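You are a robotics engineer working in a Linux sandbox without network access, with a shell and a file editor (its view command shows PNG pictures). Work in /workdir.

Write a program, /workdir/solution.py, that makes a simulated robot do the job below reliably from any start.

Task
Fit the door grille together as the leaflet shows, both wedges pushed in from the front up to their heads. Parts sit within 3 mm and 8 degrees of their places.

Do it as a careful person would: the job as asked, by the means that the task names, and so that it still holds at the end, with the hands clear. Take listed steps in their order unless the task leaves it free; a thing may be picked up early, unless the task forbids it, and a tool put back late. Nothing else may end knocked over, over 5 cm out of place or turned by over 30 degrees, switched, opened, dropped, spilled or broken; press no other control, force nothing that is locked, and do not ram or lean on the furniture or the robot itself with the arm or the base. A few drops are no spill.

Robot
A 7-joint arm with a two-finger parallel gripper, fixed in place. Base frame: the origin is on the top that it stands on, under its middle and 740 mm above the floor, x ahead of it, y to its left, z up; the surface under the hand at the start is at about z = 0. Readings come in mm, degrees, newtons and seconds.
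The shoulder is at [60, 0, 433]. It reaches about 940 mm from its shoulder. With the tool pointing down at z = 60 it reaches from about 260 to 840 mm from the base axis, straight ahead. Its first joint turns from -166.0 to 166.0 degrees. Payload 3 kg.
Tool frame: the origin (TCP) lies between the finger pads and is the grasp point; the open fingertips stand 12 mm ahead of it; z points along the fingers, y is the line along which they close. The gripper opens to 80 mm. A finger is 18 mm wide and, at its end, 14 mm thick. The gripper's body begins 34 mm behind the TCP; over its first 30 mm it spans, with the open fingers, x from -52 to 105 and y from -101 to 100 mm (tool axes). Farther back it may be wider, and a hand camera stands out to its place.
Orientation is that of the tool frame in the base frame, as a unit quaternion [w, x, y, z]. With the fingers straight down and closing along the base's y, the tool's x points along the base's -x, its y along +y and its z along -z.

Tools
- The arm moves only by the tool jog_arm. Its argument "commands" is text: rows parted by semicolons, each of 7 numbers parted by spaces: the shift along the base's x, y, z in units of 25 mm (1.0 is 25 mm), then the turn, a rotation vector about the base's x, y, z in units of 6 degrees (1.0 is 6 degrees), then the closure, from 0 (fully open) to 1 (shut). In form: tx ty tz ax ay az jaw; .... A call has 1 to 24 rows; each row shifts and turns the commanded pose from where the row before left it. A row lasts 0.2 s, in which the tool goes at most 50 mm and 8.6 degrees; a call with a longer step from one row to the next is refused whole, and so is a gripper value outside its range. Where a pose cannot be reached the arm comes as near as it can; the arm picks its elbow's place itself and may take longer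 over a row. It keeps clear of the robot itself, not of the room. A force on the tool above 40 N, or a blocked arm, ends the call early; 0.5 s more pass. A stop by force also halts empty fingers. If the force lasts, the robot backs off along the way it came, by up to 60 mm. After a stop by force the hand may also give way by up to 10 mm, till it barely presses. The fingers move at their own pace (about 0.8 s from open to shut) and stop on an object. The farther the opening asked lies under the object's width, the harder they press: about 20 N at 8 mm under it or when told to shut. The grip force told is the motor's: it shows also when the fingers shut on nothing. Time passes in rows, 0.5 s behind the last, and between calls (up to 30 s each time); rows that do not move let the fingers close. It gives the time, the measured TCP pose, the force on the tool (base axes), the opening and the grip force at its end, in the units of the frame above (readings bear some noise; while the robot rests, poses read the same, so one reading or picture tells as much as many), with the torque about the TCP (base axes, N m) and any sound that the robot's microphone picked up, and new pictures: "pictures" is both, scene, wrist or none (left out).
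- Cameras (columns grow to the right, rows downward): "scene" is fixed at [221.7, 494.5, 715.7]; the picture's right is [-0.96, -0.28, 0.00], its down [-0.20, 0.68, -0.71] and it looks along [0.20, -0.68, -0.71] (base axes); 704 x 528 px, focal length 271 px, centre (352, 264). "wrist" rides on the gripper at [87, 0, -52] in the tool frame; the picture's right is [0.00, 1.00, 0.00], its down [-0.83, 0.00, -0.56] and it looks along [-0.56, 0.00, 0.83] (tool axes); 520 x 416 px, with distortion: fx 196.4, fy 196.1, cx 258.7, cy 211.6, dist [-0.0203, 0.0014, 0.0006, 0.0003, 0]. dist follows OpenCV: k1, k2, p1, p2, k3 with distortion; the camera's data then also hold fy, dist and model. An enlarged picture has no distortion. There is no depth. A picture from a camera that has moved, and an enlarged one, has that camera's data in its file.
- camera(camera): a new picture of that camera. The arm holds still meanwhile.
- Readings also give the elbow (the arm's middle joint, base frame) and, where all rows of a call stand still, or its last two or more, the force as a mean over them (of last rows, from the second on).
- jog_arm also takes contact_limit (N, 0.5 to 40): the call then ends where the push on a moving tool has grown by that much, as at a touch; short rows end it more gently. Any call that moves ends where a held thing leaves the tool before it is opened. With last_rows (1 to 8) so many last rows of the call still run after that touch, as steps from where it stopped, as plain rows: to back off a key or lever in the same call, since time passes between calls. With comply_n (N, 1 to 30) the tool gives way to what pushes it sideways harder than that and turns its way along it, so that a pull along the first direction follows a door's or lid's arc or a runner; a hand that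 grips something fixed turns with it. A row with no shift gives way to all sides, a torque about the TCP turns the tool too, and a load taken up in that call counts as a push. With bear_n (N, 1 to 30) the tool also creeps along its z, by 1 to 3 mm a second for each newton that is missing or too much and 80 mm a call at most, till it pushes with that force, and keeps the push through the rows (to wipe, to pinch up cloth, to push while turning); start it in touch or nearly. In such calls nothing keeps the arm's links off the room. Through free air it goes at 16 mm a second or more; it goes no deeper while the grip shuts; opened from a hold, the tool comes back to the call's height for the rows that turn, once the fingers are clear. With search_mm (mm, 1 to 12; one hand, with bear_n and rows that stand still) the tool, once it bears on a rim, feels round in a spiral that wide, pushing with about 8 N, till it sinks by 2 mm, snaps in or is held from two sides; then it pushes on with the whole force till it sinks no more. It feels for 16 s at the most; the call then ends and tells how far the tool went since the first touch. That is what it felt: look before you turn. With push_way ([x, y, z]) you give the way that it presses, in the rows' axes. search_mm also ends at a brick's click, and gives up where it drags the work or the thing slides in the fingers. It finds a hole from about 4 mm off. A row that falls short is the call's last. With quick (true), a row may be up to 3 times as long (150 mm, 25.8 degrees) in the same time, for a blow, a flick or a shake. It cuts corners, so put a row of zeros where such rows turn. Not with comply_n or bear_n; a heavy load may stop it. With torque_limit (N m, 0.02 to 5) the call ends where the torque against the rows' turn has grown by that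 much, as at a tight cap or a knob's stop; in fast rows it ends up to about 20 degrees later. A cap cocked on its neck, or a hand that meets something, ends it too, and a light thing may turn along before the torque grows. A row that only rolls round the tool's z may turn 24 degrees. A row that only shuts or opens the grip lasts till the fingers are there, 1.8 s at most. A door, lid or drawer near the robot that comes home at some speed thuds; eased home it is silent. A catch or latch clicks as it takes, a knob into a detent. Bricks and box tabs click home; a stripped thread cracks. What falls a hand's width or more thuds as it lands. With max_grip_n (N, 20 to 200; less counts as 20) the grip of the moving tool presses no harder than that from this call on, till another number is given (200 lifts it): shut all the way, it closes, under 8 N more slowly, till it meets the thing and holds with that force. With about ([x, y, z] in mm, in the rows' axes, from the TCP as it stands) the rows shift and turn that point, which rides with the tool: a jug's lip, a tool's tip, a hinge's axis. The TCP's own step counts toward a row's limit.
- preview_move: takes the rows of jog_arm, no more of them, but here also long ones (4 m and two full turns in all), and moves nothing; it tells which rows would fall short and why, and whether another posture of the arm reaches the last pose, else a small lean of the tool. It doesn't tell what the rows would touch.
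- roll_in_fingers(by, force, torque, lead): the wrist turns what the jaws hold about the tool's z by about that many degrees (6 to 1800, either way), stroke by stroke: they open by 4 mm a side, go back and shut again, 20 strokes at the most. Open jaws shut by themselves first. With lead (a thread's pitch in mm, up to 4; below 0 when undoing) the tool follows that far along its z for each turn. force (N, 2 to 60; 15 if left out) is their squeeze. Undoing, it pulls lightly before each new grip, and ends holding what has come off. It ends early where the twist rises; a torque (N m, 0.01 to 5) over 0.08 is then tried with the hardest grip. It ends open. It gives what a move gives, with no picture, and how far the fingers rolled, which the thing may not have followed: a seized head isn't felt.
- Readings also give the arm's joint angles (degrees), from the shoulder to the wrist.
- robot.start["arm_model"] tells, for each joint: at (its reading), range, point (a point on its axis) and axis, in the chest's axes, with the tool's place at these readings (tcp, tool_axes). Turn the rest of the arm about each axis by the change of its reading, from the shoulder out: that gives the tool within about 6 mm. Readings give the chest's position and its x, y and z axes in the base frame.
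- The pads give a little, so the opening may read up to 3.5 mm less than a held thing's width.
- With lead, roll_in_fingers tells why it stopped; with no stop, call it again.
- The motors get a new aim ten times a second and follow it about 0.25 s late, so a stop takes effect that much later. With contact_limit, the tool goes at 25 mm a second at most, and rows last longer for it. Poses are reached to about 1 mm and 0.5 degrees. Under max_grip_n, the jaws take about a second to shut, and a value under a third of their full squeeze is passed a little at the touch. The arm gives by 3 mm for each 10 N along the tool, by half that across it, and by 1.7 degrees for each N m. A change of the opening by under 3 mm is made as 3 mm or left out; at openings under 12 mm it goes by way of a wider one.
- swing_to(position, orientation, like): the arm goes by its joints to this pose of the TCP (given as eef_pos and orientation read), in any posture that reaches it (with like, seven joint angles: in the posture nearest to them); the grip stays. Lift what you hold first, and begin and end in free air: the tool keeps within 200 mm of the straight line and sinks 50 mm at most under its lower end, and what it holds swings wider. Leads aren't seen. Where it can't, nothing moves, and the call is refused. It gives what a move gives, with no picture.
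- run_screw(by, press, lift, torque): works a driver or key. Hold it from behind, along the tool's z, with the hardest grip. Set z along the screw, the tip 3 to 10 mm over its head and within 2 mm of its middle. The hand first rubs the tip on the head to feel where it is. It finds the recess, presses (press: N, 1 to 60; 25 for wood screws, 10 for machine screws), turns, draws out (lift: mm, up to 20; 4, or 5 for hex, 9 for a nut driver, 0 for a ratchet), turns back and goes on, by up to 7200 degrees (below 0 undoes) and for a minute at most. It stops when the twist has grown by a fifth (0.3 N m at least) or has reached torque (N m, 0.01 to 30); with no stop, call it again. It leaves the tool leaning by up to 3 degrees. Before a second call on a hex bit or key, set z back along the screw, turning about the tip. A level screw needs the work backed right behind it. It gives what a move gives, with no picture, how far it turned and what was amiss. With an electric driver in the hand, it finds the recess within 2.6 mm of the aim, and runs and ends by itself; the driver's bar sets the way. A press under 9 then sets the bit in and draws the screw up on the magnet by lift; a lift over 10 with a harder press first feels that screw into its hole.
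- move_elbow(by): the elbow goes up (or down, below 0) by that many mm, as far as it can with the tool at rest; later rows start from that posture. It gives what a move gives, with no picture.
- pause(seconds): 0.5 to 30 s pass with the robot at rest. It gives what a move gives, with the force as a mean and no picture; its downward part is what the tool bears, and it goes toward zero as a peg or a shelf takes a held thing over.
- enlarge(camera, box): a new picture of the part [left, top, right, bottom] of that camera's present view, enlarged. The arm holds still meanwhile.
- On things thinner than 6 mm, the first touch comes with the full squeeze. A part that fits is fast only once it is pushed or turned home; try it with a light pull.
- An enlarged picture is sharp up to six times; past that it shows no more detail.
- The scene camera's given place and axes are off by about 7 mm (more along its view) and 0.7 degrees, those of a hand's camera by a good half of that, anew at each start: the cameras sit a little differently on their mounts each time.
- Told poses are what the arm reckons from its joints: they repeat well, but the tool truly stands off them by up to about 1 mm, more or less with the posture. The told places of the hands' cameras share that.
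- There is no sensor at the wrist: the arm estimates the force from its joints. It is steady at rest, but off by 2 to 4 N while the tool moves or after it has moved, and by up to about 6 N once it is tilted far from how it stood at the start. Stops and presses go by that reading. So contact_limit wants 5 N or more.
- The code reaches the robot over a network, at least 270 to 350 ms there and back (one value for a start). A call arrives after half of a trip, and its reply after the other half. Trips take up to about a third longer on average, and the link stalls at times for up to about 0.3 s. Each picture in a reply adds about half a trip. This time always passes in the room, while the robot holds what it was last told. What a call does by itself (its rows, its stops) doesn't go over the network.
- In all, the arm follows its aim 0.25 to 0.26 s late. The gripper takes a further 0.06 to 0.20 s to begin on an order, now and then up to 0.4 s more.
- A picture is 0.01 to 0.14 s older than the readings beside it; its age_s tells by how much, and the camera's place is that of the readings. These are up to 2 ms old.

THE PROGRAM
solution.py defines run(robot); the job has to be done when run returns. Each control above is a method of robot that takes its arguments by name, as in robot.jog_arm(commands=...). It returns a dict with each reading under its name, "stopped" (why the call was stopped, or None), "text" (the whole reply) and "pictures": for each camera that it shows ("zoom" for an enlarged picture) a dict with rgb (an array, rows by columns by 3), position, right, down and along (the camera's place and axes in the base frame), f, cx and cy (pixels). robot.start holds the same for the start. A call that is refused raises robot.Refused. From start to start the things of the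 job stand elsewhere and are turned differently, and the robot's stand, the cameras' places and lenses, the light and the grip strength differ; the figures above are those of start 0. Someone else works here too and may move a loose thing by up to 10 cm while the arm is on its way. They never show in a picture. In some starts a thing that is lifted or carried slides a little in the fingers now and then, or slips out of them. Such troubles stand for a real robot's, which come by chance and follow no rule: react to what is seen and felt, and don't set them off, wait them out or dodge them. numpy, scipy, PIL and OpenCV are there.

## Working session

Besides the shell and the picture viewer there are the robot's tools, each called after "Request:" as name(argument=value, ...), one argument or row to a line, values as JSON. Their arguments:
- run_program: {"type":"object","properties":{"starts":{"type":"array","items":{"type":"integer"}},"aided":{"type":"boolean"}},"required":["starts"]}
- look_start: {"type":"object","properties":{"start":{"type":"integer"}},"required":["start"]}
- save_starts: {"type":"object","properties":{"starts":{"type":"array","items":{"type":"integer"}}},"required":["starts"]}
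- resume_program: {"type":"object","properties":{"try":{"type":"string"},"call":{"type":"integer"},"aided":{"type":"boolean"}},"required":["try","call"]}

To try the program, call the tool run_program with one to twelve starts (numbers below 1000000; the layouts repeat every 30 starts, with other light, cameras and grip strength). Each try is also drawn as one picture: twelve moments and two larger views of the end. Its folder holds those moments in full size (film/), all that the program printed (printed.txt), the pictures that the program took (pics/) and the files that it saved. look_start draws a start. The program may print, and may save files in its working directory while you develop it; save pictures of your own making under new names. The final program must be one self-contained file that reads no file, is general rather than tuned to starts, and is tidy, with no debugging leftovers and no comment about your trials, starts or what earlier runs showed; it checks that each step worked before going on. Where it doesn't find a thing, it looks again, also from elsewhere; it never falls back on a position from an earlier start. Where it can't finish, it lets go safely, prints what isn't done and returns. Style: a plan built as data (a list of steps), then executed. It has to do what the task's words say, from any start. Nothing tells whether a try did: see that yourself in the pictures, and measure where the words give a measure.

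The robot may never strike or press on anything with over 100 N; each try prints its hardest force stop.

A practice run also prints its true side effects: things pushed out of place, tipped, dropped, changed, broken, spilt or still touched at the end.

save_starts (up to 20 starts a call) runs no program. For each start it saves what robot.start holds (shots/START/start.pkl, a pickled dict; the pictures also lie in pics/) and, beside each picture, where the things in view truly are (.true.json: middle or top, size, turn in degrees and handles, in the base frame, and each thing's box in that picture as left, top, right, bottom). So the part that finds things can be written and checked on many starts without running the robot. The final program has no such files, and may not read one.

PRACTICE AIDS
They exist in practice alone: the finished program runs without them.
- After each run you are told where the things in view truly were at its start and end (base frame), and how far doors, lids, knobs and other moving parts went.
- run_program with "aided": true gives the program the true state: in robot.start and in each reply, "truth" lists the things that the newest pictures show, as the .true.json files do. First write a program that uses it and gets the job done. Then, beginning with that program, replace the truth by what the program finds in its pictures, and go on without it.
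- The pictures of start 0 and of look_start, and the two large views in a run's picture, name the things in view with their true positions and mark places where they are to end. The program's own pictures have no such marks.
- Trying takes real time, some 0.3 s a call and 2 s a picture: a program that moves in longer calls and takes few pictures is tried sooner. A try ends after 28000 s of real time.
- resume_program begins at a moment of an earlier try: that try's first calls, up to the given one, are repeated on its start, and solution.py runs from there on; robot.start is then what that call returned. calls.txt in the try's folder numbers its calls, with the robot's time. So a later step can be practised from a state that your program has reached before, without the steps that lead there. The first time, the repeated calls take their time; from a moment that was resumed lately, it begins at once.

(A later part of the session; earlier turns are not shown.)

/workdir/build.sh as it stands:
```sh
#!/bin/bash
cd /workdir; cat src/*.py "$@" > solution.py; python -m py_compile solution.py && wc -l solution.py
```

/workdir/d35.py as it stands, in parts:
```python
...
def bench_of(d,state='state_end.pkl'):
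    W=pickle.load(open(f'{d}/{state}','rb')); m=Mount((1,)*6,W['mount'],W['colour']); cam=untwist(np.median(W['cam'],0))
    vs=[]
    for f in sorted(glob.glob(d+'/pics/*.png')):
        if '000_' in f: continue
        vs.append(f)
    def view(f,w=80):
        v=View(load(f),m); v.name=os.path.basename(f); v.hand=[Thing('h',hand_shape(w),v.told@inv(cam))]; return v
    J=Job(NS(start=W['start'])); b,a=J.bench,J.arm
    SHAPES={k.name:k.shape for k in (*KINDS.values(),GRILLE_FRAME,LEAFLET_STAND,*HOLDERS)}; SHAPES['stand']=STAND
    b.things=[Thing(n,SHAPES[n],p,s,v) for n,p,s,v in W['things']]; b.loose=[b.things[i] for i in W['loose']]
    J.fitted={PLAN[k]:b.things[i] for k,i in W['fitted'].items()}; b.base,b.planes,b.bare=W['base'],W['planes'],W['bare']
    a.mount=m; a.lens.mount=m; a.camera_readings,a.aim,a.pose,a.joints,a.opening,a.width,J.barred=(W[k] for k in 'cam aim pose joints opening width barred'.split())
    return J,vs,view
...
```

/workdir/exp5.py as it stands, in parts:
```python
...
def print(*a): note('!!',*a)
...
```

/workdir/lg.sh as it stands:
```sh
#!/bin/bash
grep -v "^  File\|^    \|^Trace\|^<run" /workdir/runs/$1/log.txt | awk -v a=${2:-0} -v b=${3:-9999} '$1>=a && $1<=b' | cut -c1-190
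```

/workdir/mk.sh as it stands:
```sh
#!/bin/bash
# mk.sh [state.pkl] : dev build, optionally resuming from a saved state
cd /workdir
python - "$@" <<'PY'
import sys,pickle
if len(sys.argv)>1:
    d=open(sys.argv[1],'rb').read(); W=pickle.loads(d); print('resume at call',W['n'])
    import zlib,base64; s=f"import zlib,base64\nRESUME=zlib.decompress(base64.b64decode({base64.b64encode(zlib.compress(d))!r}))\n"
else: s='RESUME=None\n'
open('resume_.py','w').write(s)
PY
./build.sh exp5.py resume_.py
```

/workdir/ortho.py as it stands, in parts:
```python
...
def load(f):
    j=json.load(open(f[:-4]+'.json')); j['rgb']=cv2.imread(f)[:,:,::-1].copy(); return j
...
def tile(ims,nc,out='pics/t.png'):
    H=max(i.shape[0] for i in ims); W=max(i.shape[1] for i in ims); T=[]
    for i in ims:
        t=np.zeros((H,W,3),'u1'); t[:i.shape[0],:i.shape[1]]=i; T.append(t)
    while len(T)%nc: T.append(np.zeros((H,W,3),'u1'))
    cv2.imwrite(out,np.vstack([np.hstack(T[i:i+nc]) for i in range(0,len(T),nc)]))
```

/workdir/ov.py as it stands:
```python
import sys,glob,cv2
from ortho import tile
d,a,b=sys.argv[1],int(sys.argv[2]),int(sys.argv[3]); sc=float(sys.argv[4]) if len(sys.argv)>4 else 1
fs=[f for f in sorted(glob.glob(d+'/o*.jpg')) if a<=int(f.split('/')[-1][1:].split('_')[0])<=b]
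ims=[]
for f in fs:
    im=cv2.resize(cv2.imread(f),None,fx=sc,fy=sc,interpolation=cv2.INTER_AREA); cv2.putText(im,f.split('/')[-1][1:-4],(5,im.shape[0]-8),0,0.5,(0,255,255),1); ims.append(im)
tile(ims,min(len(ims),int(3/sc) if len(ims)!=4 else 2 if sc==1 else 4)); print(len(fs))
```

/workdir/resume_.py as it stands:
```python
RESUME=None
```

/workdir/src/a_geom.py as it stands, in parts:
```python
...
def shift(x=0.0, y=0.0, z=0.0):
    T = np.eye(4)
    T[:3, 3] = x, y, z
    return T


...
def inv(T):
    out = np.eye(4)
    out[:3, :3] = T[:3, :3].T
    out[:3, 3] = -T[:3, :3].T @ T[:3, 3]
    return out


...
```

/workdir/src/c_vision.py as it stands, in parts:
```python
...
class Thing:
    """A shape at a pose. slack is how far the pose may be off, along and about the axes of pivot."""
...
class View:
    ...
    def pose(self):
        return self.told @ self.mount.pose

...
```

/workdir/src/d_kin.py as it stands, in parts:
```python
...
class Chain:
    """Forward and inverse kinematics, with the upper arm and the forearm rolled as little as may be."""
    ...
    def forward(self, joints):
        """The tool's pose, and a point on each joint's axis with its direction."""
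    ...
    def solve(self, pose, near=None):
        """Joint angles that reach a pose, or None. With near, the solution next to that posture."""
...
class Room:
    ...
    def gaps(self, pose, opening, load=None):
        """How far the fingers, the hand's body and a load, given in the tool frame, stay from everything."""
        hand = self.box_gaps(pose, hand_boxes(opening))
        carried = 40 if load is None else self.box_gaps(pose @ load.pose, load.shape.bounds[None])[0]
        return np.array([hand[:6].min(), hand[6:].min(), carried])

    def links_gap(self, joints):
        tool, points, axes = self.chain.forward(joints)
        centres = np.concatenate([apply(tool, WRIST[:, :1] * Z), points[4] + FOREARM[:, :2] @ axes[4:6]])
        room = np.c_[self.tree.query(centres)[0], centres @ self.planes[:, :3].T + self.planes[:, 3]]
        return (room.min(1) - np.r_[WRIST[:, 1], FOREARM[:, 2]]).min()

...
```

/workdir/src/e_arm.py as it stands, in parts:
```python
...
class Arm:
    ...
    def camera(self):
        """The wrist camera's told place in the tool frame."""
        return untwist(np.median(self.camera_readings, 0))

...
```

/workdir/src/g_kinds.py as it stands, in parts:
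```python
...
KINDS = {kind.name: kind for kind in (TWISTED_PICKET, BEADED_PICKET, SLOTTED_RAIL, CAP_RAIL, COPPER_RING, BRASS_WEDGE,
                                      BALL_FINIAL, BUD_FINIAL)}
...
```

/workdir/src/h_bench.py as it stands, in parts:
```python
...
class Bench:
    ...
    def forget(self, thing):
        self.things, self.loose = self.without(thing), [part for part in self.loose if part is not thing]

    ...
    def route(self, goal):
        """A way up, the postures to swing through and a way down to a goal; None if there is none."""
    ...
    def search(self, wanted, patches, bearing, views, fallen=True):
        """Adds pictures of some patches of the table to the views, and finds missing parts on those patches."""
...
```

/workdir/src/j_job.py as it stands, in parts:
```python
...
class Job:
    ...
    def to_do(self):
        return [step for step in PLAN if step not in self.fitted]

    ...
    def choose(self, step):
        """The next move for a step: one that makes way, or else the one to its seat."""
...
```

```bash
cd /workdir; for s in 7 8; do echo == $s; ./lg.sh 026_start$s | grep "!!\|TAKE\|False\|limit\|left the" | cut -c1-150; done
```

```text
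== 7
40 107s TAKE slotted rail [414 117 11] cost 11.9 tilt 2 makeshift to [391 259]
57 166s TAKE ball finial [470 -9.0 21] cost 3.3 tilt 22  to [651 245]
75 220s TAKE twisted picket [760 10 95] cost 0.8 tilt 0 
100 266s TAKE twisted picket [815 10 95] cost 0.8 tilt 1 
122 309s TAKE beaded picket [705 10 95] cost 0.9 tilt 0 
145 353s TAKE slotted rail [389 266 4.0] cost 3.0 tilt 0 
173 405s TAKE copper ring [791 171 29] cost 10.2 tilt 6 
193 446s TAKE copper ring [711 111 29] cost 9.2 tilt 2 
214 497s TAKE copper ring [709 170 29] cost 9.2 tilt 0 
220 515s   stop: row 5: the held thing left the tool; the commande [0 -1.4 0.3]
220 515s !! copper ring 3: it has left the fingers
229 546s TAKE copper ring [711 171 29] cost 9.2 tilt 0 
249 589s TAKE copper ring [790 111 29] cost 10.3 tilt 6 
270 636s TAKE cap rail [470 207 16] cost 0.0 tilt 0 
294 680s TAKE brass wedge [309 202 9.0] cost 1.0 tilt 15 
315 718s TAKE brass wedge [199 197 9.0] cost 3.7 tilt 45 
335 751s TAKE ball finial [652 246 21] cost 0.3 tilt 0 
355 787s TAKE ball finial [176 7.0 21] cost 18.4 tilt 35 makeshift to [651 245]
373 836s TAKE ball finial [651 246 21] cost 0.3 tilt 0 
393 872s TAKE bud finial [275 20 22] cost 7.4 tilt 45 
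426 933s !! bud finial: the copper ring 4 is not in its seat
474 1050s !! copper ring 4: it is not to be found
542 1226s !! copper ring 4: it is not to be found
610 1404s !! copper ring 4: it is not to be found
678 1582s !! copper ring 4: it is not to be found
750 1774s !! copper ring 4: it is not to be found
818 1952s !! copper ring 4: it is not to be found
886 2129s !! copper ring 4: it is not to be found
954 2309s !! copper ring 4: it is not to be found
954 2309s !! Stopped: the copper ring 4 could not be fitted
954 2309s !! Not fitted: copper ring 4.
== 8
44 119s TAKE slotted rail [371 293 16] cost 6.8 tilt 0  to [381 482]
57 177s   stop: ing left the tool; the commanded pose is now the  [2.1 -0.3 -1.7]
57 177s !! left twisted picket: it has left the fingers
60 183s TAKE twisted picket [671 402 95] cost 0.8 tilt 0 
83 234s TAKE twisted picket [710 441 95] cost 0.8 tilt 0 
109 289s TAKE beaded picket [632 364 95] cost 0.9 tilt 0 
132 342s TAKE slotted rail [379 481 4.0] cost 3.0 tilt 0 
159 393s TAKE copper ring [564 438 29] cost 9.9 tilt 6 
178 435s TAKE copper ring [620 494 29] cost 9.0 tilt 1 
199 482s TAKE copper ring [578 537 29] cost 9.0 tilt 0 
218 534s TAKE copper ring [522 481 29] cost 10.0 tilt 5 
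244 592s TAKE cap rail [326 337 16] cost 0.0 tilt 0 
268 638s TAKE brass wedge [269 151 10] cost 3.6 tilt 15 
279 672s   stop: n the tool passed its limit at 40 N (the readings [0.1 0.3 -1.3]
279 672s !! left wedge: the arm was stopped on its way
289 692s TAKE brass wedge [272 150 9.0] cost 3.9 tilt 15 
308 730s TAKE brass wedge [237 104 10] cost 15.5 tilt 50 makeshift to [421 482]
326 778s TAKE brass wedge [421 482 9.0] cost 1.2 tilt 15 
347 820s TAKE ball finial [246 359 21] cost 0.3 tilt 0 
367 860s TAKE ball finial [161 267 21] cost 0.7 tilt 12 
387 898s TAKE bud finial [437 285 22] cost 9.5 tilt 56 makeshift to [421 502]
403 943s TAKE bud finial [420 503 22] cost 0.3 tilt 0 
437 1003s !! bud finial: the copper ring 2 is not in its seat
441 1011s  confirm copper ring False 0.00 [0 0 0 0 0 0] TRUE [1.7 1.8 -10] tilt 0/0
441 1011s !! copper ring 2: there is no way to take it
513 1255s !! copper ring 2: it is not to be found
592 1519s !! copper ring 2: it is not to be found
671 1782s !! copper ring 2: it is not to be found
750 2048s !! copper ring 2: it is not to be found
829 2315s !! copper ring 2: it is not to be found
908 2579s !! copper ring 2: it is not to be found
987 2843s !! copper ring 2: it is not to be found
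987 2843s !! Stopped: the copper ring 2 could not be fitted
987 2843s !! Not fitted: copper ring 2.
```

```bash
cd /workdir; ./lg.sh 026_start2 51 72; ./lg.sh 026_start2 150 158; ./lg.sh 026_start7 40 57;  ./lg.sh 026_start8 268 290; ./lg.sh 026_start8 44 60; ./lg.sh 026_start5 158 231; grep -n "^27[7-9]" runs/026_start8/calls.txt | cut -c1-300
```

```text
51 136s  confirm copper ring True 0.46 [-0.2 1.4 0 1.4 0 -11] TRUE [-0.5 0.5 -0.2] tilt 0/1
51 136s STEP left twisted picket
51 136s TAKE slotted rail [482 -88 10] cost 11.0 tilt 0 makeshift to [170 -268]
57 169s  confirm slotted rail True 0.66 [0.9 -0.7 0.3 -3.0 0 0] TRUE [-0.3 0.4 0.7] tilt 38/38
61 178s  width 8.1
71 204s  confirm slotted rail True 0.26 [3.0 3.2 0 0 0 0.2] TRUE [2.8 18 8.0] tilt 90/0
71 204s STEP left twisted picket
71 204s TAKE twisted picket [760 -190 95] cost 0.8 tilt 0 
150 357s  find ['slotte'] [('slotte', array([ 170., -260.,   12.]))]
150 357s TAKE slotted rail [170 -260 12] cost 7.6 tilt 0 makeshift to [170 -268]
154 370s  confirm slotted rail True 0.37 [23 0 0 0 0 0.1] TRUE [23 0.4 0] tilt 90/90
154 370s !! slotted rail: it is no longer where it was
154 370s STEP slotted rail
154 370s TAKE slotted rail [147 -260 12] cost 10.6 tilt 0 makeshift to [170 -268]
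157 378s  confirm slotted rail True 0.51 [70 0.1 -0.2 0 0 0.2] TRUE [93 1.0 -0.3] tilt 90/90
157 378s !! slotted rail: it is no longer where it was
157 378s STEP slotted rail
40 107s  confirm ball finial True 0.56 [1.3 -2.0 0 0.1 -0.1 0] TRUE [0.2 0.1 -0.1] tilt 0/0
40 107s STEP left twisted picket
40 107s TAKE slotted rail [414 117 11] cost 11.9 tilt 2 makeshift to [391 259]
45 142s  confirm slotted rail True 0.62 [0.2 -0.3 0.9 -2.0 0 0] TRUE [-0.6 0.7 -0.1] tilt 43/44
49 151s  width 7.8
57 166s  confirm slotted rail True 0.64 [-1.3 0.1 0 0.1 0.2 0.5] TRUE [-0.3 0.5 0] tilt 0/0
57 166s STEP left twisted picket
57 166s TAKE ball finial [470 -9.0 21] cost 3.3 tilt 22  to [651 245]
268 638s  look_over cap rail [0.2 0.1 -0.8] 0.76 TRUE [0.5 1.4 -0.2] tilt 0/0
268 638s STEP left wedge
268 638s TAKE brass wedge [269 151 10] cost 3.6 tilt 15 
273 659s  confirm brass wedge True 0.21 [-0.4 2.1 0 -0.1 0 -0.2] TRUE [-0.4 1.7 0.5] tilt 0/0
277 665s  width 11.2
279 672s   stop: n the tool passed its limit at 40 N (the readings [0.1 0.3 -1.3]
279 672s !! left wedge: the arm was stopped on its way
279 672s STEP left wedge
284 682s  sight 0.23 free 0.23 [0.1 -1.7 6.9] hand [0.1 0.1 -1.7 6.9] TRUE [-0.3 1.0 0.3] tilt 5/7
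285 686s   stop: row 7: the force on the tool changed by as much a [0.5 1.2 -1.9]
288 689s  confirm brass wedge True 0.30 [-0.1 0.5 0 0 0 -0.4] TRUE [0.1 0.8 0.5] tilt 0/0
289 692s TAKE brass wedge [272 150 9.0] cost 3.9 tilt 15 
44 119s  confirm copper ring True 0.53 [1.6 0.2 0 -1.6 -1.6 -12] TRUE [0.8 0.5 -0.2] tilt 0/2
44 119s STEP left twisted picket
44 119s TAKE slotted rail [371 293 16] cost 6.8 tilt 0  to [381 482]
50 157s  confirm slotted rail True 0.78 [-0.1 1.2 0 0 0.2 -0.1] TRUE [0.4 1.3 0.1] tilt 0/0
54 166s  width 24.0
57 177s   stop: ing left the tool; the commanded pose is now the  [2.1 -0.3 -1.7]
57 177s !! left twisted picket: it has left the fingers
57 177s STEP left twisted picket
60 183s  find ['slotte'] [('slotte', array([379., 481.,   4.]))]
60 183s TAKE twisted picket [671 402 95] cost 0.8 tilt 0 
158 338s  look_over slotted rail [-0.1 -0.4 0.5] 0.61 TRUE [0.5 -0.1 0.6] tilt 0/0
158 338s STEP copper ring 1
158 338s TAKE copper ring [438 -566 29] cost 10.9 tilt 11 
161 347s  confirm copper ring True 0.70 [0.2 0.1 0 0.5 -0.2 0.8] TRUE [0 -0.2 -0.2] tilt 0/0
165 355s  width 7.8
170 363s  sight 0.65 free 0.68 [-0.4 -0.3 0.5] hand [-0.3 0 0 0.1] base [0.2 0.1 0] TRUE [0.2 -0.7 -2.8] tilt 2/0
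173 369s  sight 0.00 free 0.68 - hand [-0.3 0 0 0.1] base [0.2 -0.1 0] TRUE [0.5 -0.6 -2.4] tilt 2/0
174 372s   stop: row 9: the force on the tool changed by as much a [-1.4 -0.8 1.9]
176 373s  sight 0.00 free 0.68 - hand [-0.3 0 0 0.1] base [0 0.4 -0.2] TRUE [0.7 -0.7 -3.1] tilt 1/0
177 376s   stop: row 8: the force on the tool changed by as much a [-0.6 -1.2 2.0]
179 378s  sight 0.00 free 0.68 - hand [-0.3 0 0 0.1] base [0.1 0.2 -0.1] TRUE [0.7 0.2 -2.2] tilt 2/0
180 380s   stop: row 5: the force on the tool changed by as much a [0.3 0.1 0.5]
182 381s  sight 0.00 free 0.68 - hand [-0.3 0 0 0.1] base [0.4 0.1 -0.2] TRUE [1.2 -0.2 -2.6] tilt 1/0
183 384s   stop: row 9: the force on the tool changed by as much a [-1.1 0.4 0.5]
185 386s  sight 0.00 free 0.68 - hand [-0.3 0 0 0.1] base [-0.1 0 -0.2] TRUE [0.3 0 -2.3] tilt 1/0
186 389s   stop: row 6: the force on the tool changed by as much a [-0.6 -0.8 -1.8]
188 390s  sight 0.00 free 0.68 - hand [-0.3 0 0 0.1] base [-0.3 0 -0.3] TRUE [0.2 -0.4 -3.1] tilt 2/0
189 393s   stop: row 9: the force on the tool changed by as much a [0 -1.3 -0.5]
191 394s  sight 0.00 free 0.68 - hand [-0.3 0 0 0.1] base [-0.3 -0.1 0] TRUE [1.1 -0.2 -2.9] tilt 1/0
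192 397s   stop: row 6: the force on the tool changed by as much a [-0.2 -1.4 -0.2]
194 398s  sight 0.00 free 0.68 - hand [-0.3 0 0 0.1] base [0.8 -0.3 0] TRUE [0.6 -0.1 -3.2] tilt 2/0
195 401s   stop: row 6: the force on the tool changed by as much a [-0.8 -1.3 0.6]
197 402s  sight 0.00 free 0.68 - hand [-0.3 0 0 0.1] base [0.7 0.1 0] TRUE [0.7 0.2 -2.8] tilt 2/0
198 406s   stop: row 11: the force on the tool changed by as much  [-1.0 -0.5 0.9]
200 407s  sight 0.00 free 0.68 - hand [-0.3 0 0 0.1] base [0.8 -0.2 0] TRUE [-0.7 1.3 -3.0] tilt 6/0
201 410s   stop: row 8: the force on the tool changed by as much a [2.6 -2.3 -1.6]
202 411s  pressed [2.2 -1.1 13 0.1 0 0.3] F [2.9 -4.7 -2.1]
202 411s !! copper ring 1: it did not go into its seat
202 411s STEP copper ring 1
208 428s  sight 0.61 free 0.73 [0.6 -1.7 -0.4] hand [-0.4 0 0 0.1] TRUE [1.2 -0.8 -3.2] tilt 1/0
209 433s   stop: row 14: the force on the tool changed by as much  [0.4 -1.1 -0.2]
212 436s  confirm copper ring True 0.65 [-0.6 0.3 0 0.1 0.1 -0.3] TRUE [0.8 0.4 -0.2] tilt 0/0
213 439s TAKE copper ring [438 -566 29] cost 10.9 tilt 11 
215 444s  confirm copper ring True 0.66 [-0.1 0.2 0 0.1 0 0] TRUE [0.9 0.5 -0.2] tilt 0/0
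219 452s  width 7.8
224 460s  sight 0.59 free 0.67 [0 1.1 0.8] hand [0.1 -0.1 0 0] base [1.0 0.1 0] TRUE [0.5 0.4 -0.9] tilt 2/0
227 466s  sight 0.00 free 0.67 - hand [0.1 -0.1 0 0] base [1.0 0 0] TRUE [0.8 0.4 -0.4] tilt 2/0
228 469s   stop: row 9: the force on the tool changed by as much a [-0.3 -0.9 1.9]
228 469s  pressed [0 -0.3 0.8 0 0.1 -0.1] F [-0.3 -0.9 1.9]
231 473s  look_over copper ring 1 [0.1 -0.5 0.2] 0.73 TRUE [0.9 0.8 0.2] tilt 0/0
231 473s STEP copper ring 2
231 473s TAKE copper ring [537 -580 29] cost 9.3 tilt 0 
277:277 669.6 s jog_arm
278:278 671.8 s swing_to
279:279 674.2 s pause
```

```bash
cd /workdir; python ov.py runs/026_start2 58 154 0.6 >/dev/null; ls runs/026_start2/o* | sed -n 1,12p | xargs -n1 basename | tr '\n' ' '; python - <<'E'
import cv2,glob
from ortho import tile
fs=sorted(glob.glob('runs/026_start2/o0[5-7]*.jpg'))[:4]+sorted(glob.glob('runs/026_start2/o154*.jpg'))
tile([cv2.resize(cv2.imread(f),None,fx=.75,fy=.75) for f in fs],3)
E
```

```text
o049_000.jpg o051_001.jpg o057_002.jpg o057_003.jpg o071_004.jpg o071_005.jpg o078_006.jpg o078_007.jpg o088_008.jpg o088_009.jpg o092_010.jpg o092_011.jpg 
```

View /workdir/pics/t.png

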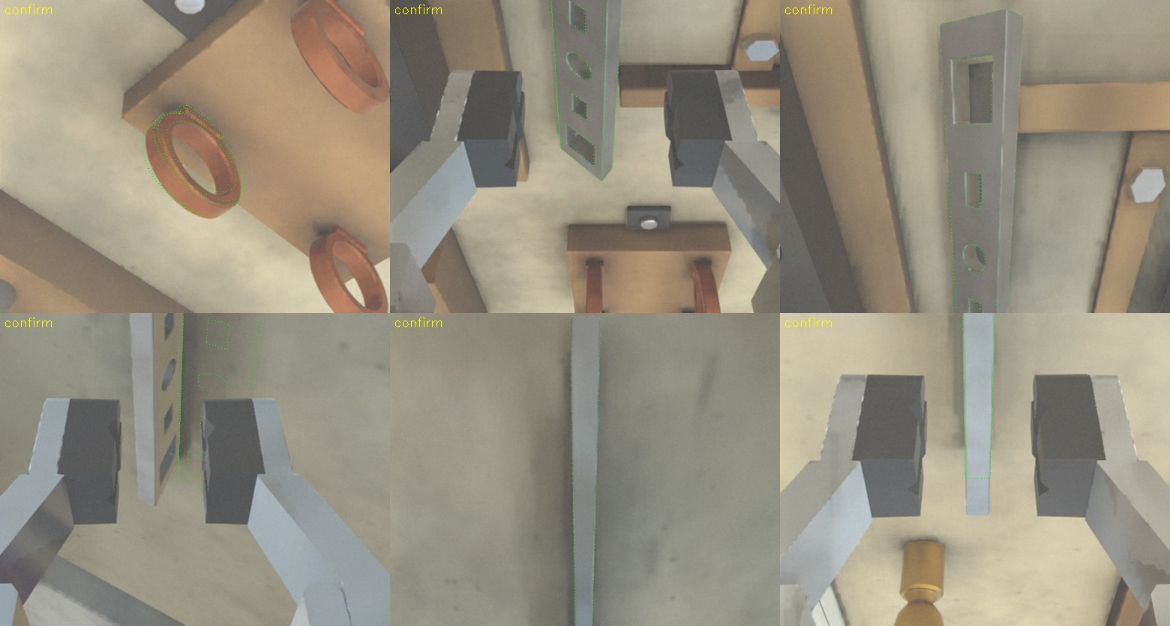

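```bash
cd /workdir; python - <<'E'
import cv2,glob
from ortho import tile
fs=[glob.glob(f'runs/026_start5/o{n}_*.jpg')[0] for n in (170,173,224)]+[glob.glob(f'runs/026_start8/o{n}_*.jpg')[0] for n in (273,284)]+glob.glob('runs/026_start7/o4[12]*.jpg')[-1:]
tile([cv2.imread(f) for f in fs],3)
E
for s in 2 5 7 8; do ./lg.sh 026_start$s | grep "TAKE\|sight" | awk '/TAKE/{n=$4} /sight/{print n,$0}' | sed 's/base \[[^]]*\]//' | python -c "
import sys,re
for l in sys.stdin:
    m=re.search(r'TRUE \[(.*?)\] tilt (\d+)/(\d+)',l)
    if m and (max(abs(float(v)) for v in m[1].split())>1.9 or abs(int(m[2])-int(m[3]))>2) and 'sight 0.00' not in l: print($s,l.strip())
"; done
```

```text
5 copper 170 363s  sight 0.65 free 0.68 [-0.4 -0.3 0.5] hand [-0.3 0 0 0.1]  TRUE [0.2 -0.7 -2.8] tilt 2/0
5 copper 208 428s  sight 0.61 free 0.73 [0.6 -1.7 -0.4] hand [-0.4 0 0 0.1] TRUE [1.2 -0.8 -3.2] tilt 1/0
8 twisted 100 274s  sight 0.48 free 0.48 [-1.0 1.3 -0.2] hand [-0.2 0 0 0.1]  TRUE [0.8 2.0 0.6] tilt 0/0
8 copper 228 560s  sight 0.61 free 0.63 [-0.4 1.0 1.2] hand [-0.1 0 0 0]  TRUE [1.4 1.2 0.2] tilt 3/0
8 ball 383 890s  sight 0.38 free 0.38 [0.1 0.1 -0.8] hand [0.7 0 1.0 -1.9]  TRUE [2.4 1.2 0] tilt 2/0
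```

View /workdir/pics/t.png

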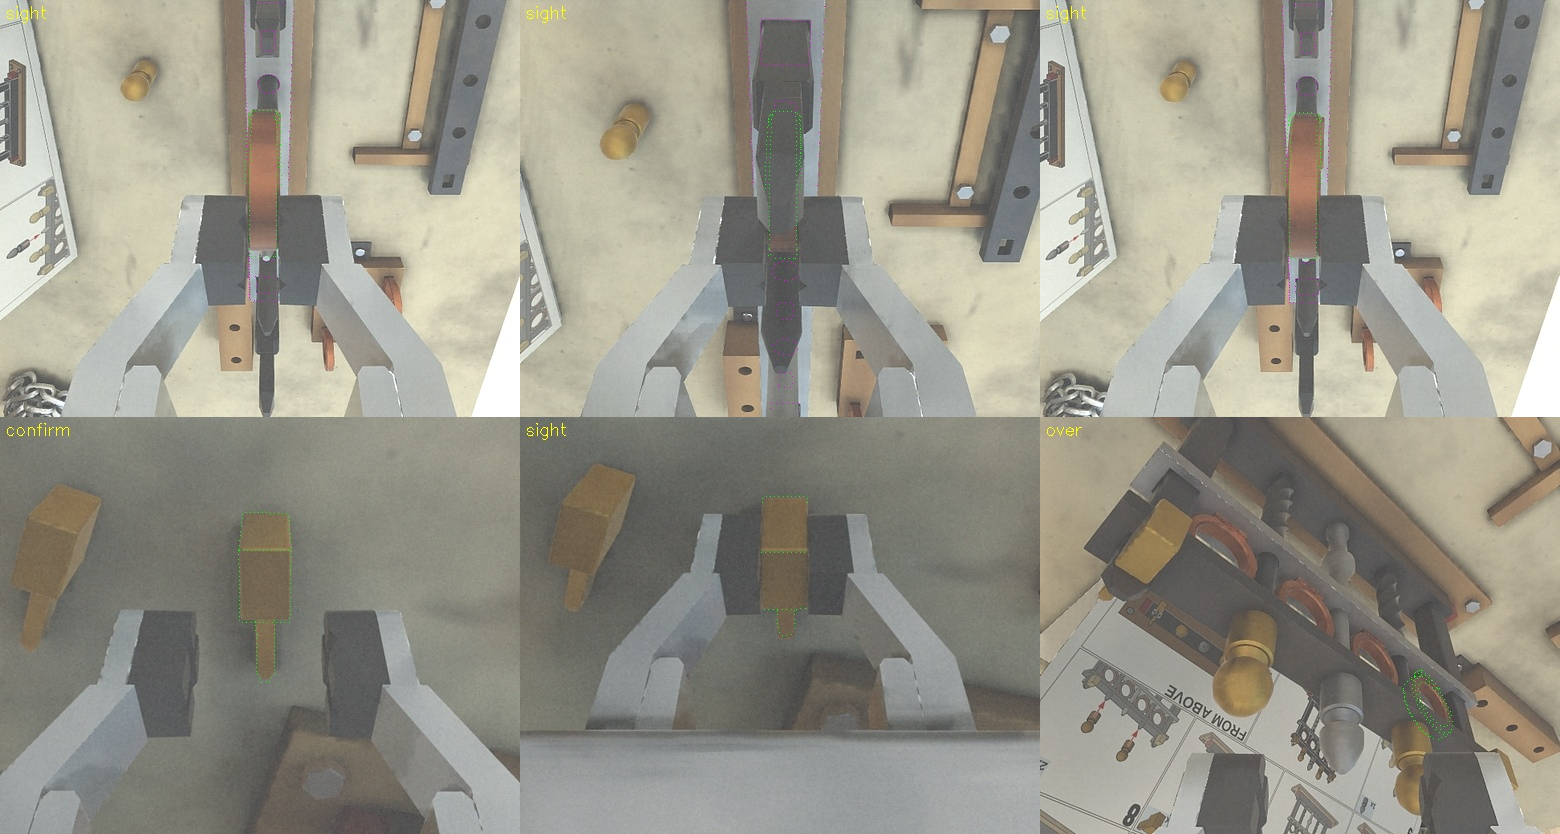

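```bash
cd /workdir; sed -i "s/b.base,b.planes,b.bare=W\['base'\],W\['planes'\],W\['bare'\]$/b.base,b.planes,b.bare,b.votes=W['base'],W['planes'],W['bare'],W.get('votes'); J.truth=W.get('truth')/" d35.py; cat > d41.py <<'E'
from d35 import *
J,fs,view=bench_of('runs/026_start8','state268.pkl'); b,a=J.bench,J.arm
m=J.choose(J.to_do()[0]); k=KINDS[m.part.name]; tool=m.part.pose@m.grip.pose
a.aim=a.pose=shift(z=k.rise)@tool; a.joints=a.chain.solve(a.aim); a.opening=0; a.width=11.2
b.forget(m.part); b.held=Thing(k.name,k.shape,inv(m.grip.pose))
up,post,down=b.route(m.goal@shift(*k.entries[0])@m.grip.pose)
print('start',a.aim[:3,3],a.joints); print([p[:3,3] for p in up]); print(post); print([p[:3,3] for p in down])
room=b.room()
for q in np.linspace(post[0],post[-1],8): p=a.chain.forward(q)[0]; print(p[:3,3],room.gaps(p,a.span,b.held),room.links_gap(q))
V=pickle.load(open('runs/026_start8/views.pkl','rb'))
for n,p,w,q in V:
    if 268<=n<=290: print(n,p[:3,3],q)
E
python d41.py; sed -n 270,284p runs/026_start8/calls.txt; ls runs/026_start8/film | head -3; grep -n "REFUSED" runs/026_start*/log.txt | cut -c1-120
```

```text
start [253.1  160.16  25.38] [ 10.86  41.41  10.38 163.35 -17.09 -14.9   64.72]
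[array([253.1 , 160.16,  70.38]), array([253.1 , 160.16,  95.38]), array([233.95, 183.25,  95.38]), array([254.61, 205.01,  95.38]), array([254.61, 205.01, 120.38])]
[array([ 40.26,  13.66,   4.59, 161.65,  30.51,  24.41,  35.38]), array([ 34.18,  14.09,   1.97, 128.71,  21.93,  41.71,  64.22])]
[array([472.02, 335.51, 208.57])]
[254.62 205.01 120.39] [40.   33.29 40.  ] 47.87250681296486
[285.26 231.18 131.62] [40.   32.65 40.  ] 53.48611111107313
[316.48 255.02 145.69] [40.  30.8 40. ] 60.27956741287551
[348.01 276.38 162.47] [40.   34.01 40.  ] 67.72325540207292
[379.59 295.17 181.8 ] [40.   39.37 38.13] 81.34728345187898
[410.95 311.31 203.54] [40.   40.   32.95] 95.00229736073749
[441.84 324.77 227.52] [40.   40.   37.12] 108.1362424332616
[472.02 335.51 253.58] [40. 40. 40.] 130.13688218185573
268 [440.97 221.52 226.91] [  29.5    4.7    0.8  148.8   -0.2   26.5 -194.6]
273 [259.94 155.99  46.26] [ 13.1  37.4  -0.4 159.8 -59.9 -11.4 100.3]
284 [254.99 159.66  25.55] [  7.2  41.7  16.6 163.5  -2.4 -14.2  52.5]
288 [258.88 157.22  48.06] [ 16.8  35.8  14.1 167.7   4.  -18.7  54.5]
270 656.4 s swing_to
271 659.0 s jog_arm
272 659.4 s enlarge
273 660.2 s preview_move
274 662.5 s jog_arm
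275 663.8 s jog_arm
276 665.0 s jog_arm
277 669.6 s jog_arm
278 671.8 s swing_to
279 674.2 s pause
280 678.2 s jog_arm
281 680.0 s swing_to
282 682.5 s jog_arm
283 683.0 s enlarge
284 686.0 s jog_arm
00_0s.png
01_55s.png
02_155s.png
runs/026_start2/log.txt:1:29 59s REFUSED swing_to it found no way there; nothing moved
runs/026_start2/log.txt:2:32 63s REFUSED swing_to it found no way there; nothing moved
runs/026_start7/log.txt:221:511 1148s REFUSED swing_to it found no way there; nothing moved
runs/026_start7/log.txt:225:530 1194s REFUSED swing_to it found no way there; nothing moved
runs/026_start7/log.txt:246:579 1325s REFUSED swing_to it found no way there; nothing moved
runs/026_start7/log.txt:250:598 1372s REFUSED swing_to it found no way there; nothing moved
runs/026_start7/log.txt:271:647 1503s REFUSED swing_to it found no way there; nothing moved
runs/026_start7/log.txt:275:666 1550s REFUSED swing_to it found no way there; nothing moved
runs/026_start7/log.txt:296:715 1681s REFUSED swing_to it found no way there; nothing moved
runs/026_start7/log.txt:297:722 1701s REFUSED swing_to it found no way there; nothing moved
runs/026_start7/log.txt:301:738 1742s REFUSED swing_to it found no way there; nothing moved
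runs/026_start7/log.txt:322:787 1873s REFUSED swing_to it found no way there; nothing moved
runs/026_start7/log.txt:326:806 1920s REFUSED swing_to it found no way there; nothing moved
runs/026_start7/log.txt:347:855 2050s REFUSED swing_to it found no way there; nothing moved
runs/026_start7/log.txt:351:874 2098s REFUSED swing_to it found no way there; nothing moved
runs/026_start7/log.txt:372:923 2229s REFUSED swing_to it found no way there; nothing moved
runs/026_start7/log.txt:376:942 2277s REFUSED swing_to it found no way there; nothing moved
runs/026_start8/log.txt:2:40 109s REFUSED swing_to it found no way there; nothing moved
runs/026_start8/log.txt:199:456 1050s REFUSED swing_to it found no way there; nothing moved
runs/026_start8/log.txt:223:535 1314s REFUSED swing_to it found no way there; nothing moved
runs/026_start8/log.txt:247:614 1579s REFUSED swing_to it found no way there; nothing moved
runs/026_start8/log.txt:271:693 1842s REFUSED swing_to it found no way there; nothing moved
runs/026_start8/log.txt:295:772 2110s REFUSED swing_to it found no way there; nothing moved
runs/026_start8/log.txt:319:851 2376s REFUSED swing_to it found no way there; nothing moved
runs/026_start8/log.txt:343:930 2638s REFUSED swing_to it found no way there; nothing moved
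```

```bash
cd /workdir; cat > exp6.py <<'E'

def run(robot):
    np.set_printoptions(precision=1,suppress=True,linewidth=200)
    s=robot.start; print(s['eef_pos'],s['joint angles'],s['elbow'])
    import pickle
    W=pickle.loads(RESUME); ch=Chain(W['start']); last=np.array([34.18,14.09,1.97,128.71,21.93,41.71,64.22]); goal=ch.forward(last)[0]
    r=robot.swing_to(position=goal[:3,3].tolist(),orientation=np.roll(Rotation.from_matrix(goal[:3,:3]).as_quat(),1).tolist(),like=last.tolist())
    print(r['text'][:900]); robot.camera(camera='scene'); robot.camera(camera='wrist')
E
./mk.sh runs/026_start8/state268.pkl; ./build.sh exp6.py resume_.py
```

```text
resume at call 268
1979 solution.py
1891 solution.py
```

Request:
resume_program(
  try="026_start8",
  call=277,
  aided=true,
)

```text
start 8: the program ran to its end; ended at 669 s after 3 calls; force stops 1, the hardest at 46 N; side effects: picket is still touched; grille wedge is still touched; picture: runs/027_start8/film.png
truly, at the start (base frame, mm): twisted picket middle [711.0, 442.0, 95.0], turned -135.0 degrees; ball finial middle [248.0, 360.0, 21.0], turned 134.0 degrees; beaded picket middle [633.0, 364.0, 95.0], turned -135.0 degrees; bud finial middle [438.0, 286.0, 22.0], turned 90.0 degrees; twisted picket middle [672.0, 403.0, 95.0], turned -135.0 degrees; ball finial middle [161.0, 267.0, 21.0], turned 139.0 degrees; copper ring middle [580.0, 537.0, 29.0], turned -135.0 degrees; copper ring middle [622.0, 495.0, 29.0], turned -135.0 degrees; copper ring middle [523.0, 481.0, 29.0], turned -135.0 degrees; copper ring middle [566.0, 438.0, 29.0], turned -135.0 degrees; slotted rail middle [372.0, 294.0, 16.0], turned -135.0 degrees; cap rail middle [327.0, 337.0, 16.0], turned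 -135.0 degrees; brass wedge middle [236.0, 106.0, 10.0], turned -140.0 degrees; brass wedge middle [271.0, 152.0, 10.0], turned -119.0 degrees
truly, at the end (base frame, mm): twisted picket middle [407.0, 187.0, 99.0], turned -139.0 degrees; ball finial middle [248.0, 360.0, 21.0], turned 134.0 degrees; beaded picket middle [442.0, 223.0, 99.0], turned -135.0 degrees; bud finial middle [438.0, 286.0, 22.0], turned 90.0 degrees; twisted picket middle [477.0, 258.0, 99.0], turned -135.0 degrees; ball finial middle [161.0, 267.0, 21.0], turned 139.0 degrees; copper ring middle [461.0, 240.0, 137.0], turned -135.0 degrees; copper ring middle [425.0, 206.0, 137.0], turned -135.0 degrees; copper ring middle [496.0, 276.0, 137.0], turned -135.0 degrees; copper ring middle [389.0, 169.0, 137.0], turned -135.0 degrees; slotted rail middle [442.0, 223.0, 118.0], turned 45.0 degrees; cap rail middle [443.0, 223.0, 165.0], turned -135.0 degrees; brass wedge middle [236.0, 106.0, 10.0], turned -140.0 degrees; brass wedge middle [373.0, 212.0, 136.0], turned -127.0 degrees; leaflet middle [506.0, -7.0, 133.0], turned -125.0 degrees
[258.1, 205.6, 127.6] [0.0, 15.9, 28.1, 167.1, -50.1, 5.4, 107.4] [217.0, 38.9, 716.9]
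time_s: 668.1
eef_pos: [357.2, 222.8, 141.7]
orientation: [-0.074, 0.32, 0.944, 0.009]
ft_force: [-4.0, 2.1, 0.8]
moment: [-0.11, -0.31, 0.04]
grip_width: 11.2
grip_force: 40.5
joint angles: [-0.3, 16.7, 30.9, 156.8, -6.2, 13.8, 73.5]
elbow: [219.1, 42.0, 715.3]
chest position: [-0.0, 0.1, 432.9]
chest axes: [[1.0, 0.0, 0.0001], [0.0, 1.0, 0.0], [-0.0001, 0.0, 1.0]]
stops so far: 1, the hardest at 46 N
stopped: the force on the tool passed its limit at 46 N (the readings are from after the stop); the commanded pose is now the measured one
```

```bash
cd /workdir; cat > d42.py <<'E'
from d35 import *
J,fs,view=bench_of('runs/026_start8','state268.pkl'); b,a=J.bench,J.arm; room=b.room()
q0=np.array([0.0, 15.9, 28.1, 167.1, -50.1, 5.4, 107.4]); q1=np.array([34.18,14.09,1.97,128.71,21.93,41.71,64.22])
for q in np.linspace(q0,q1,11): p=a.chain.forward(q)[0]; print(p[:3,3],room.gaps(p,11))
print(a.chain.low,a.chain.high)
E
python d42.py
```

```text
[258.63 205.83 127.84] [40. 40. 40.]
[295.9  208.43 129.  ] [40.   21.73 40.  ]
[329.62 212.11 133.51] [40.   11.09 40.  ]
[359.6  217.46 140.9 ] [25.78  3.88 40.  ]
[385.77 225.02 150.74] [14.81  7.77 40.  ]
[408.24 235.26 162.72] [ 7.92 10.03 40.  ]
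[427.16 248.57 176.65] [ 5.82 10.06 40.  ]
[442.76 265.2  192.52] [13.41 24.   40.  ]
[455.3  285.27 210.43] [30.09 40.   40.  ]
[465.   308.77 230.66] [40. 40. 40.]
[472.02 335.49 253.58] [40. 40. 40.]
[-156.  -94. -156.   40. -156.  -25. -199.] [156.  94. 156. 172. 156. 171. 109.]
```

```bash
cd /workdir; for s in 7 8 5; do ./lg.sh 026_start$s | grep look_over | sed 's/TRUE.*//; s/look_over//' | awk '{$2=""; printf "%s|",$0}' | sed 's/copper //g; s/twiste[d]*//g; s/  */ /g'; echo; done
```

```text
100 left p [0.3 -0.2 -0.5] 0.49|122 right [-0.1 0 0] 0.49|145 beaded picket [-0.2 -0.2 1.0] 0.60|171 slotted rail None 0.00|173 slotted rail [-0.2 -0.8 0.6] 0.29|191 ring 1 None 0.00|193 ring 1 [0.4 -0.4 -1.0] 0.42|212 ring 2 None 0.00|214 ring 2 [-0.2 0.6 1.3] 0.39|247 ring 3 [0 -0.2 3.4] 0.00|249 ring 3 [0.4 0.3 0.8] 0.61|266 ring 4 [0 -0.4 0.4] 0.71|270 left p [-0.2 -0.2 -0.7] 0.54|270 right [-0.3 -0.1 0.2] 0.51|270 beaded picket [-0.3 -0.2 0.2] 0.60|270 slotted rail [-0.2 -0.1 0.6] 0.68|270 ring 1 [0.1 -0.5 1.3] 0.53|270 ring 2 [-0.1 -0.1 1.2] 0.51|270 ring 3 [0.3 0 0.8] 0.52|270 ring 4 [-0.3 -0.3 0.5] 0.38|294 cap rail [-0.2 -0.3 -1.1] 0.63|315 left wedge [0.1 -0.5 -0.6] 0.87|335 right wedge [0.1 -0.5 -0.5] 0.73|355 left ball fini [0.7 -0.5 -0.6] 0.36|393 right ball fin [0.4 0.3 -0.1] 0.41|413 bud finial [0.1 0 0.7] 0.78|418 left p [0.1 0.1 0.3] 0.41|418 right [0 -0.1 0.3] 0.31|418 beaded picket [0.1 -0.1 -0.1] 0.63|418 slotted rail [-0.9 -0.4 0.1] 0.50|418 ring 1 [0.3 0 0.4] 0.37|418 ring 2 [0.3 0.1 0.7] 0.29|418 ring 3 [0.2 0.2 0.1] 0.27|418 ring 4 None 0.22|420 ring 4 None 0.00|422 ring 4 None 0.00|424 ring 4 None 0.00|426 ring 4 None 0.00|
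83 left p [-0.1 -0.2 0] 0.54|109 right [-0.2 0.2 0.6] 0.51|132 beaded picket [-0.2 -0.3 0.8] 0.60|157 slotted rail None 0.00|159 slotted rail [-0.2 -0.4 0.2] 0.66|178 ring 1 [0.2 -1.0 0.8] 0.00|197 ring 2 [-0.1 -0.2 5.1] 0.00|199 ring 2 [0.6 0.1 0.6] 0.58|216 ring 3 None 0.00|218 ring 3 [-0.4 0.1 0.7] 0.58|238 ring 4 None 0.00|240 ring 4 [-0.7 0.2 0.4] 0.55|244 left p [0 -0.2 -0.4] 0.47|244 right [-0.4 -0.3 -0.1] 0.41|244 beaded picket [-0.2 -0.5 -0.1] 0.55|244 slotted rail [0.7 -0.3 0.6] 0.53|244 ring 1 [-0.6 -0.5 0.9] 0.49|244 ring 2 [-1.0 -0.6 1.0] 0.35|244 ring 3 [-0.5 -0.1 1.2] 0.30|244 ring 4 [-0.3 -0.2 1.1] 0.31|268 cap rail [0.2 0.1 -0.8] 0.76|308 left wedge [-0.1 0.4 -0.7] 0.33|347 right wedge [-0.6 -0.5 -0.9] 0.60|367 left ball fini [-0.5 0.2 0.6] 0.39|387 right ball fin [-0.2 0.1 -0.3] 0.33|424 bud finial [0.5 -0.2 -0.2] 0.68|429 left p [0 0 -0.4] 0.38|429 right [-0.1 0 0.2] 0.28|429 beaded picket [0 -0.1 0.2] 0.58|429 slotted rail [0.5 -0.2 1.3] 0.40|429 ring 1 [-0.4 -0.1 0.8] 0.31|429 ring 2 [-0.1 -0.2 4.2] 0.20|431 ring 2 None 0.00|433 ring 2 None 0.00|435 ring 2 None 0.00|437 ring 2 [0.1 0 11] 0.00|
86 left p [-0.1 -0.1 0] 0.57|108 right [-0.3 0.1 0.3] 0.54|130 beaded picket [-0.3 0.2 1.0] 0.59|156 slotted rail None 0.00|158 slotted rail [-0.1 -0.4 0.5] 0.61|231 ring 1 [0.1 -0.5 0.2] 0.73|249 ring 2 [-0.1 0 5.2] 0.00|251 ring 2 [0.7 0.1 1.2] 0.42|268 ring 3 [-0.1 -0.3 6.7] 0.00|270 ring 3 [0.2 -0.1 0.5] 0.72|287 ring 4 None 0.00|289 ring 4 [0 -0.1 0.5] 0.74|293 left p [0.6 0 0.1] 0.43|293 right [0.6 0.5 -0.2] 0.40|293 beaded picket [0.7 0.4 -0.1] 0.48|293 slotted rail [-0.6 -0.3 0.4] 0.64|293 ring 1 [0.3 -0.1 0.6] 0.63|293 ring 2 [0.8 -0.1 0.6] 0.56|293 ring 3 [0.5 -0.3 0.6] 0.64|293 ring 4 [0 -0.4 0.7] 0.58|317 cap rail [0.4 0.4 -0.7] 0.69|367 left wedge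 [0.1 -0.4 -0.5] 0.84|
```

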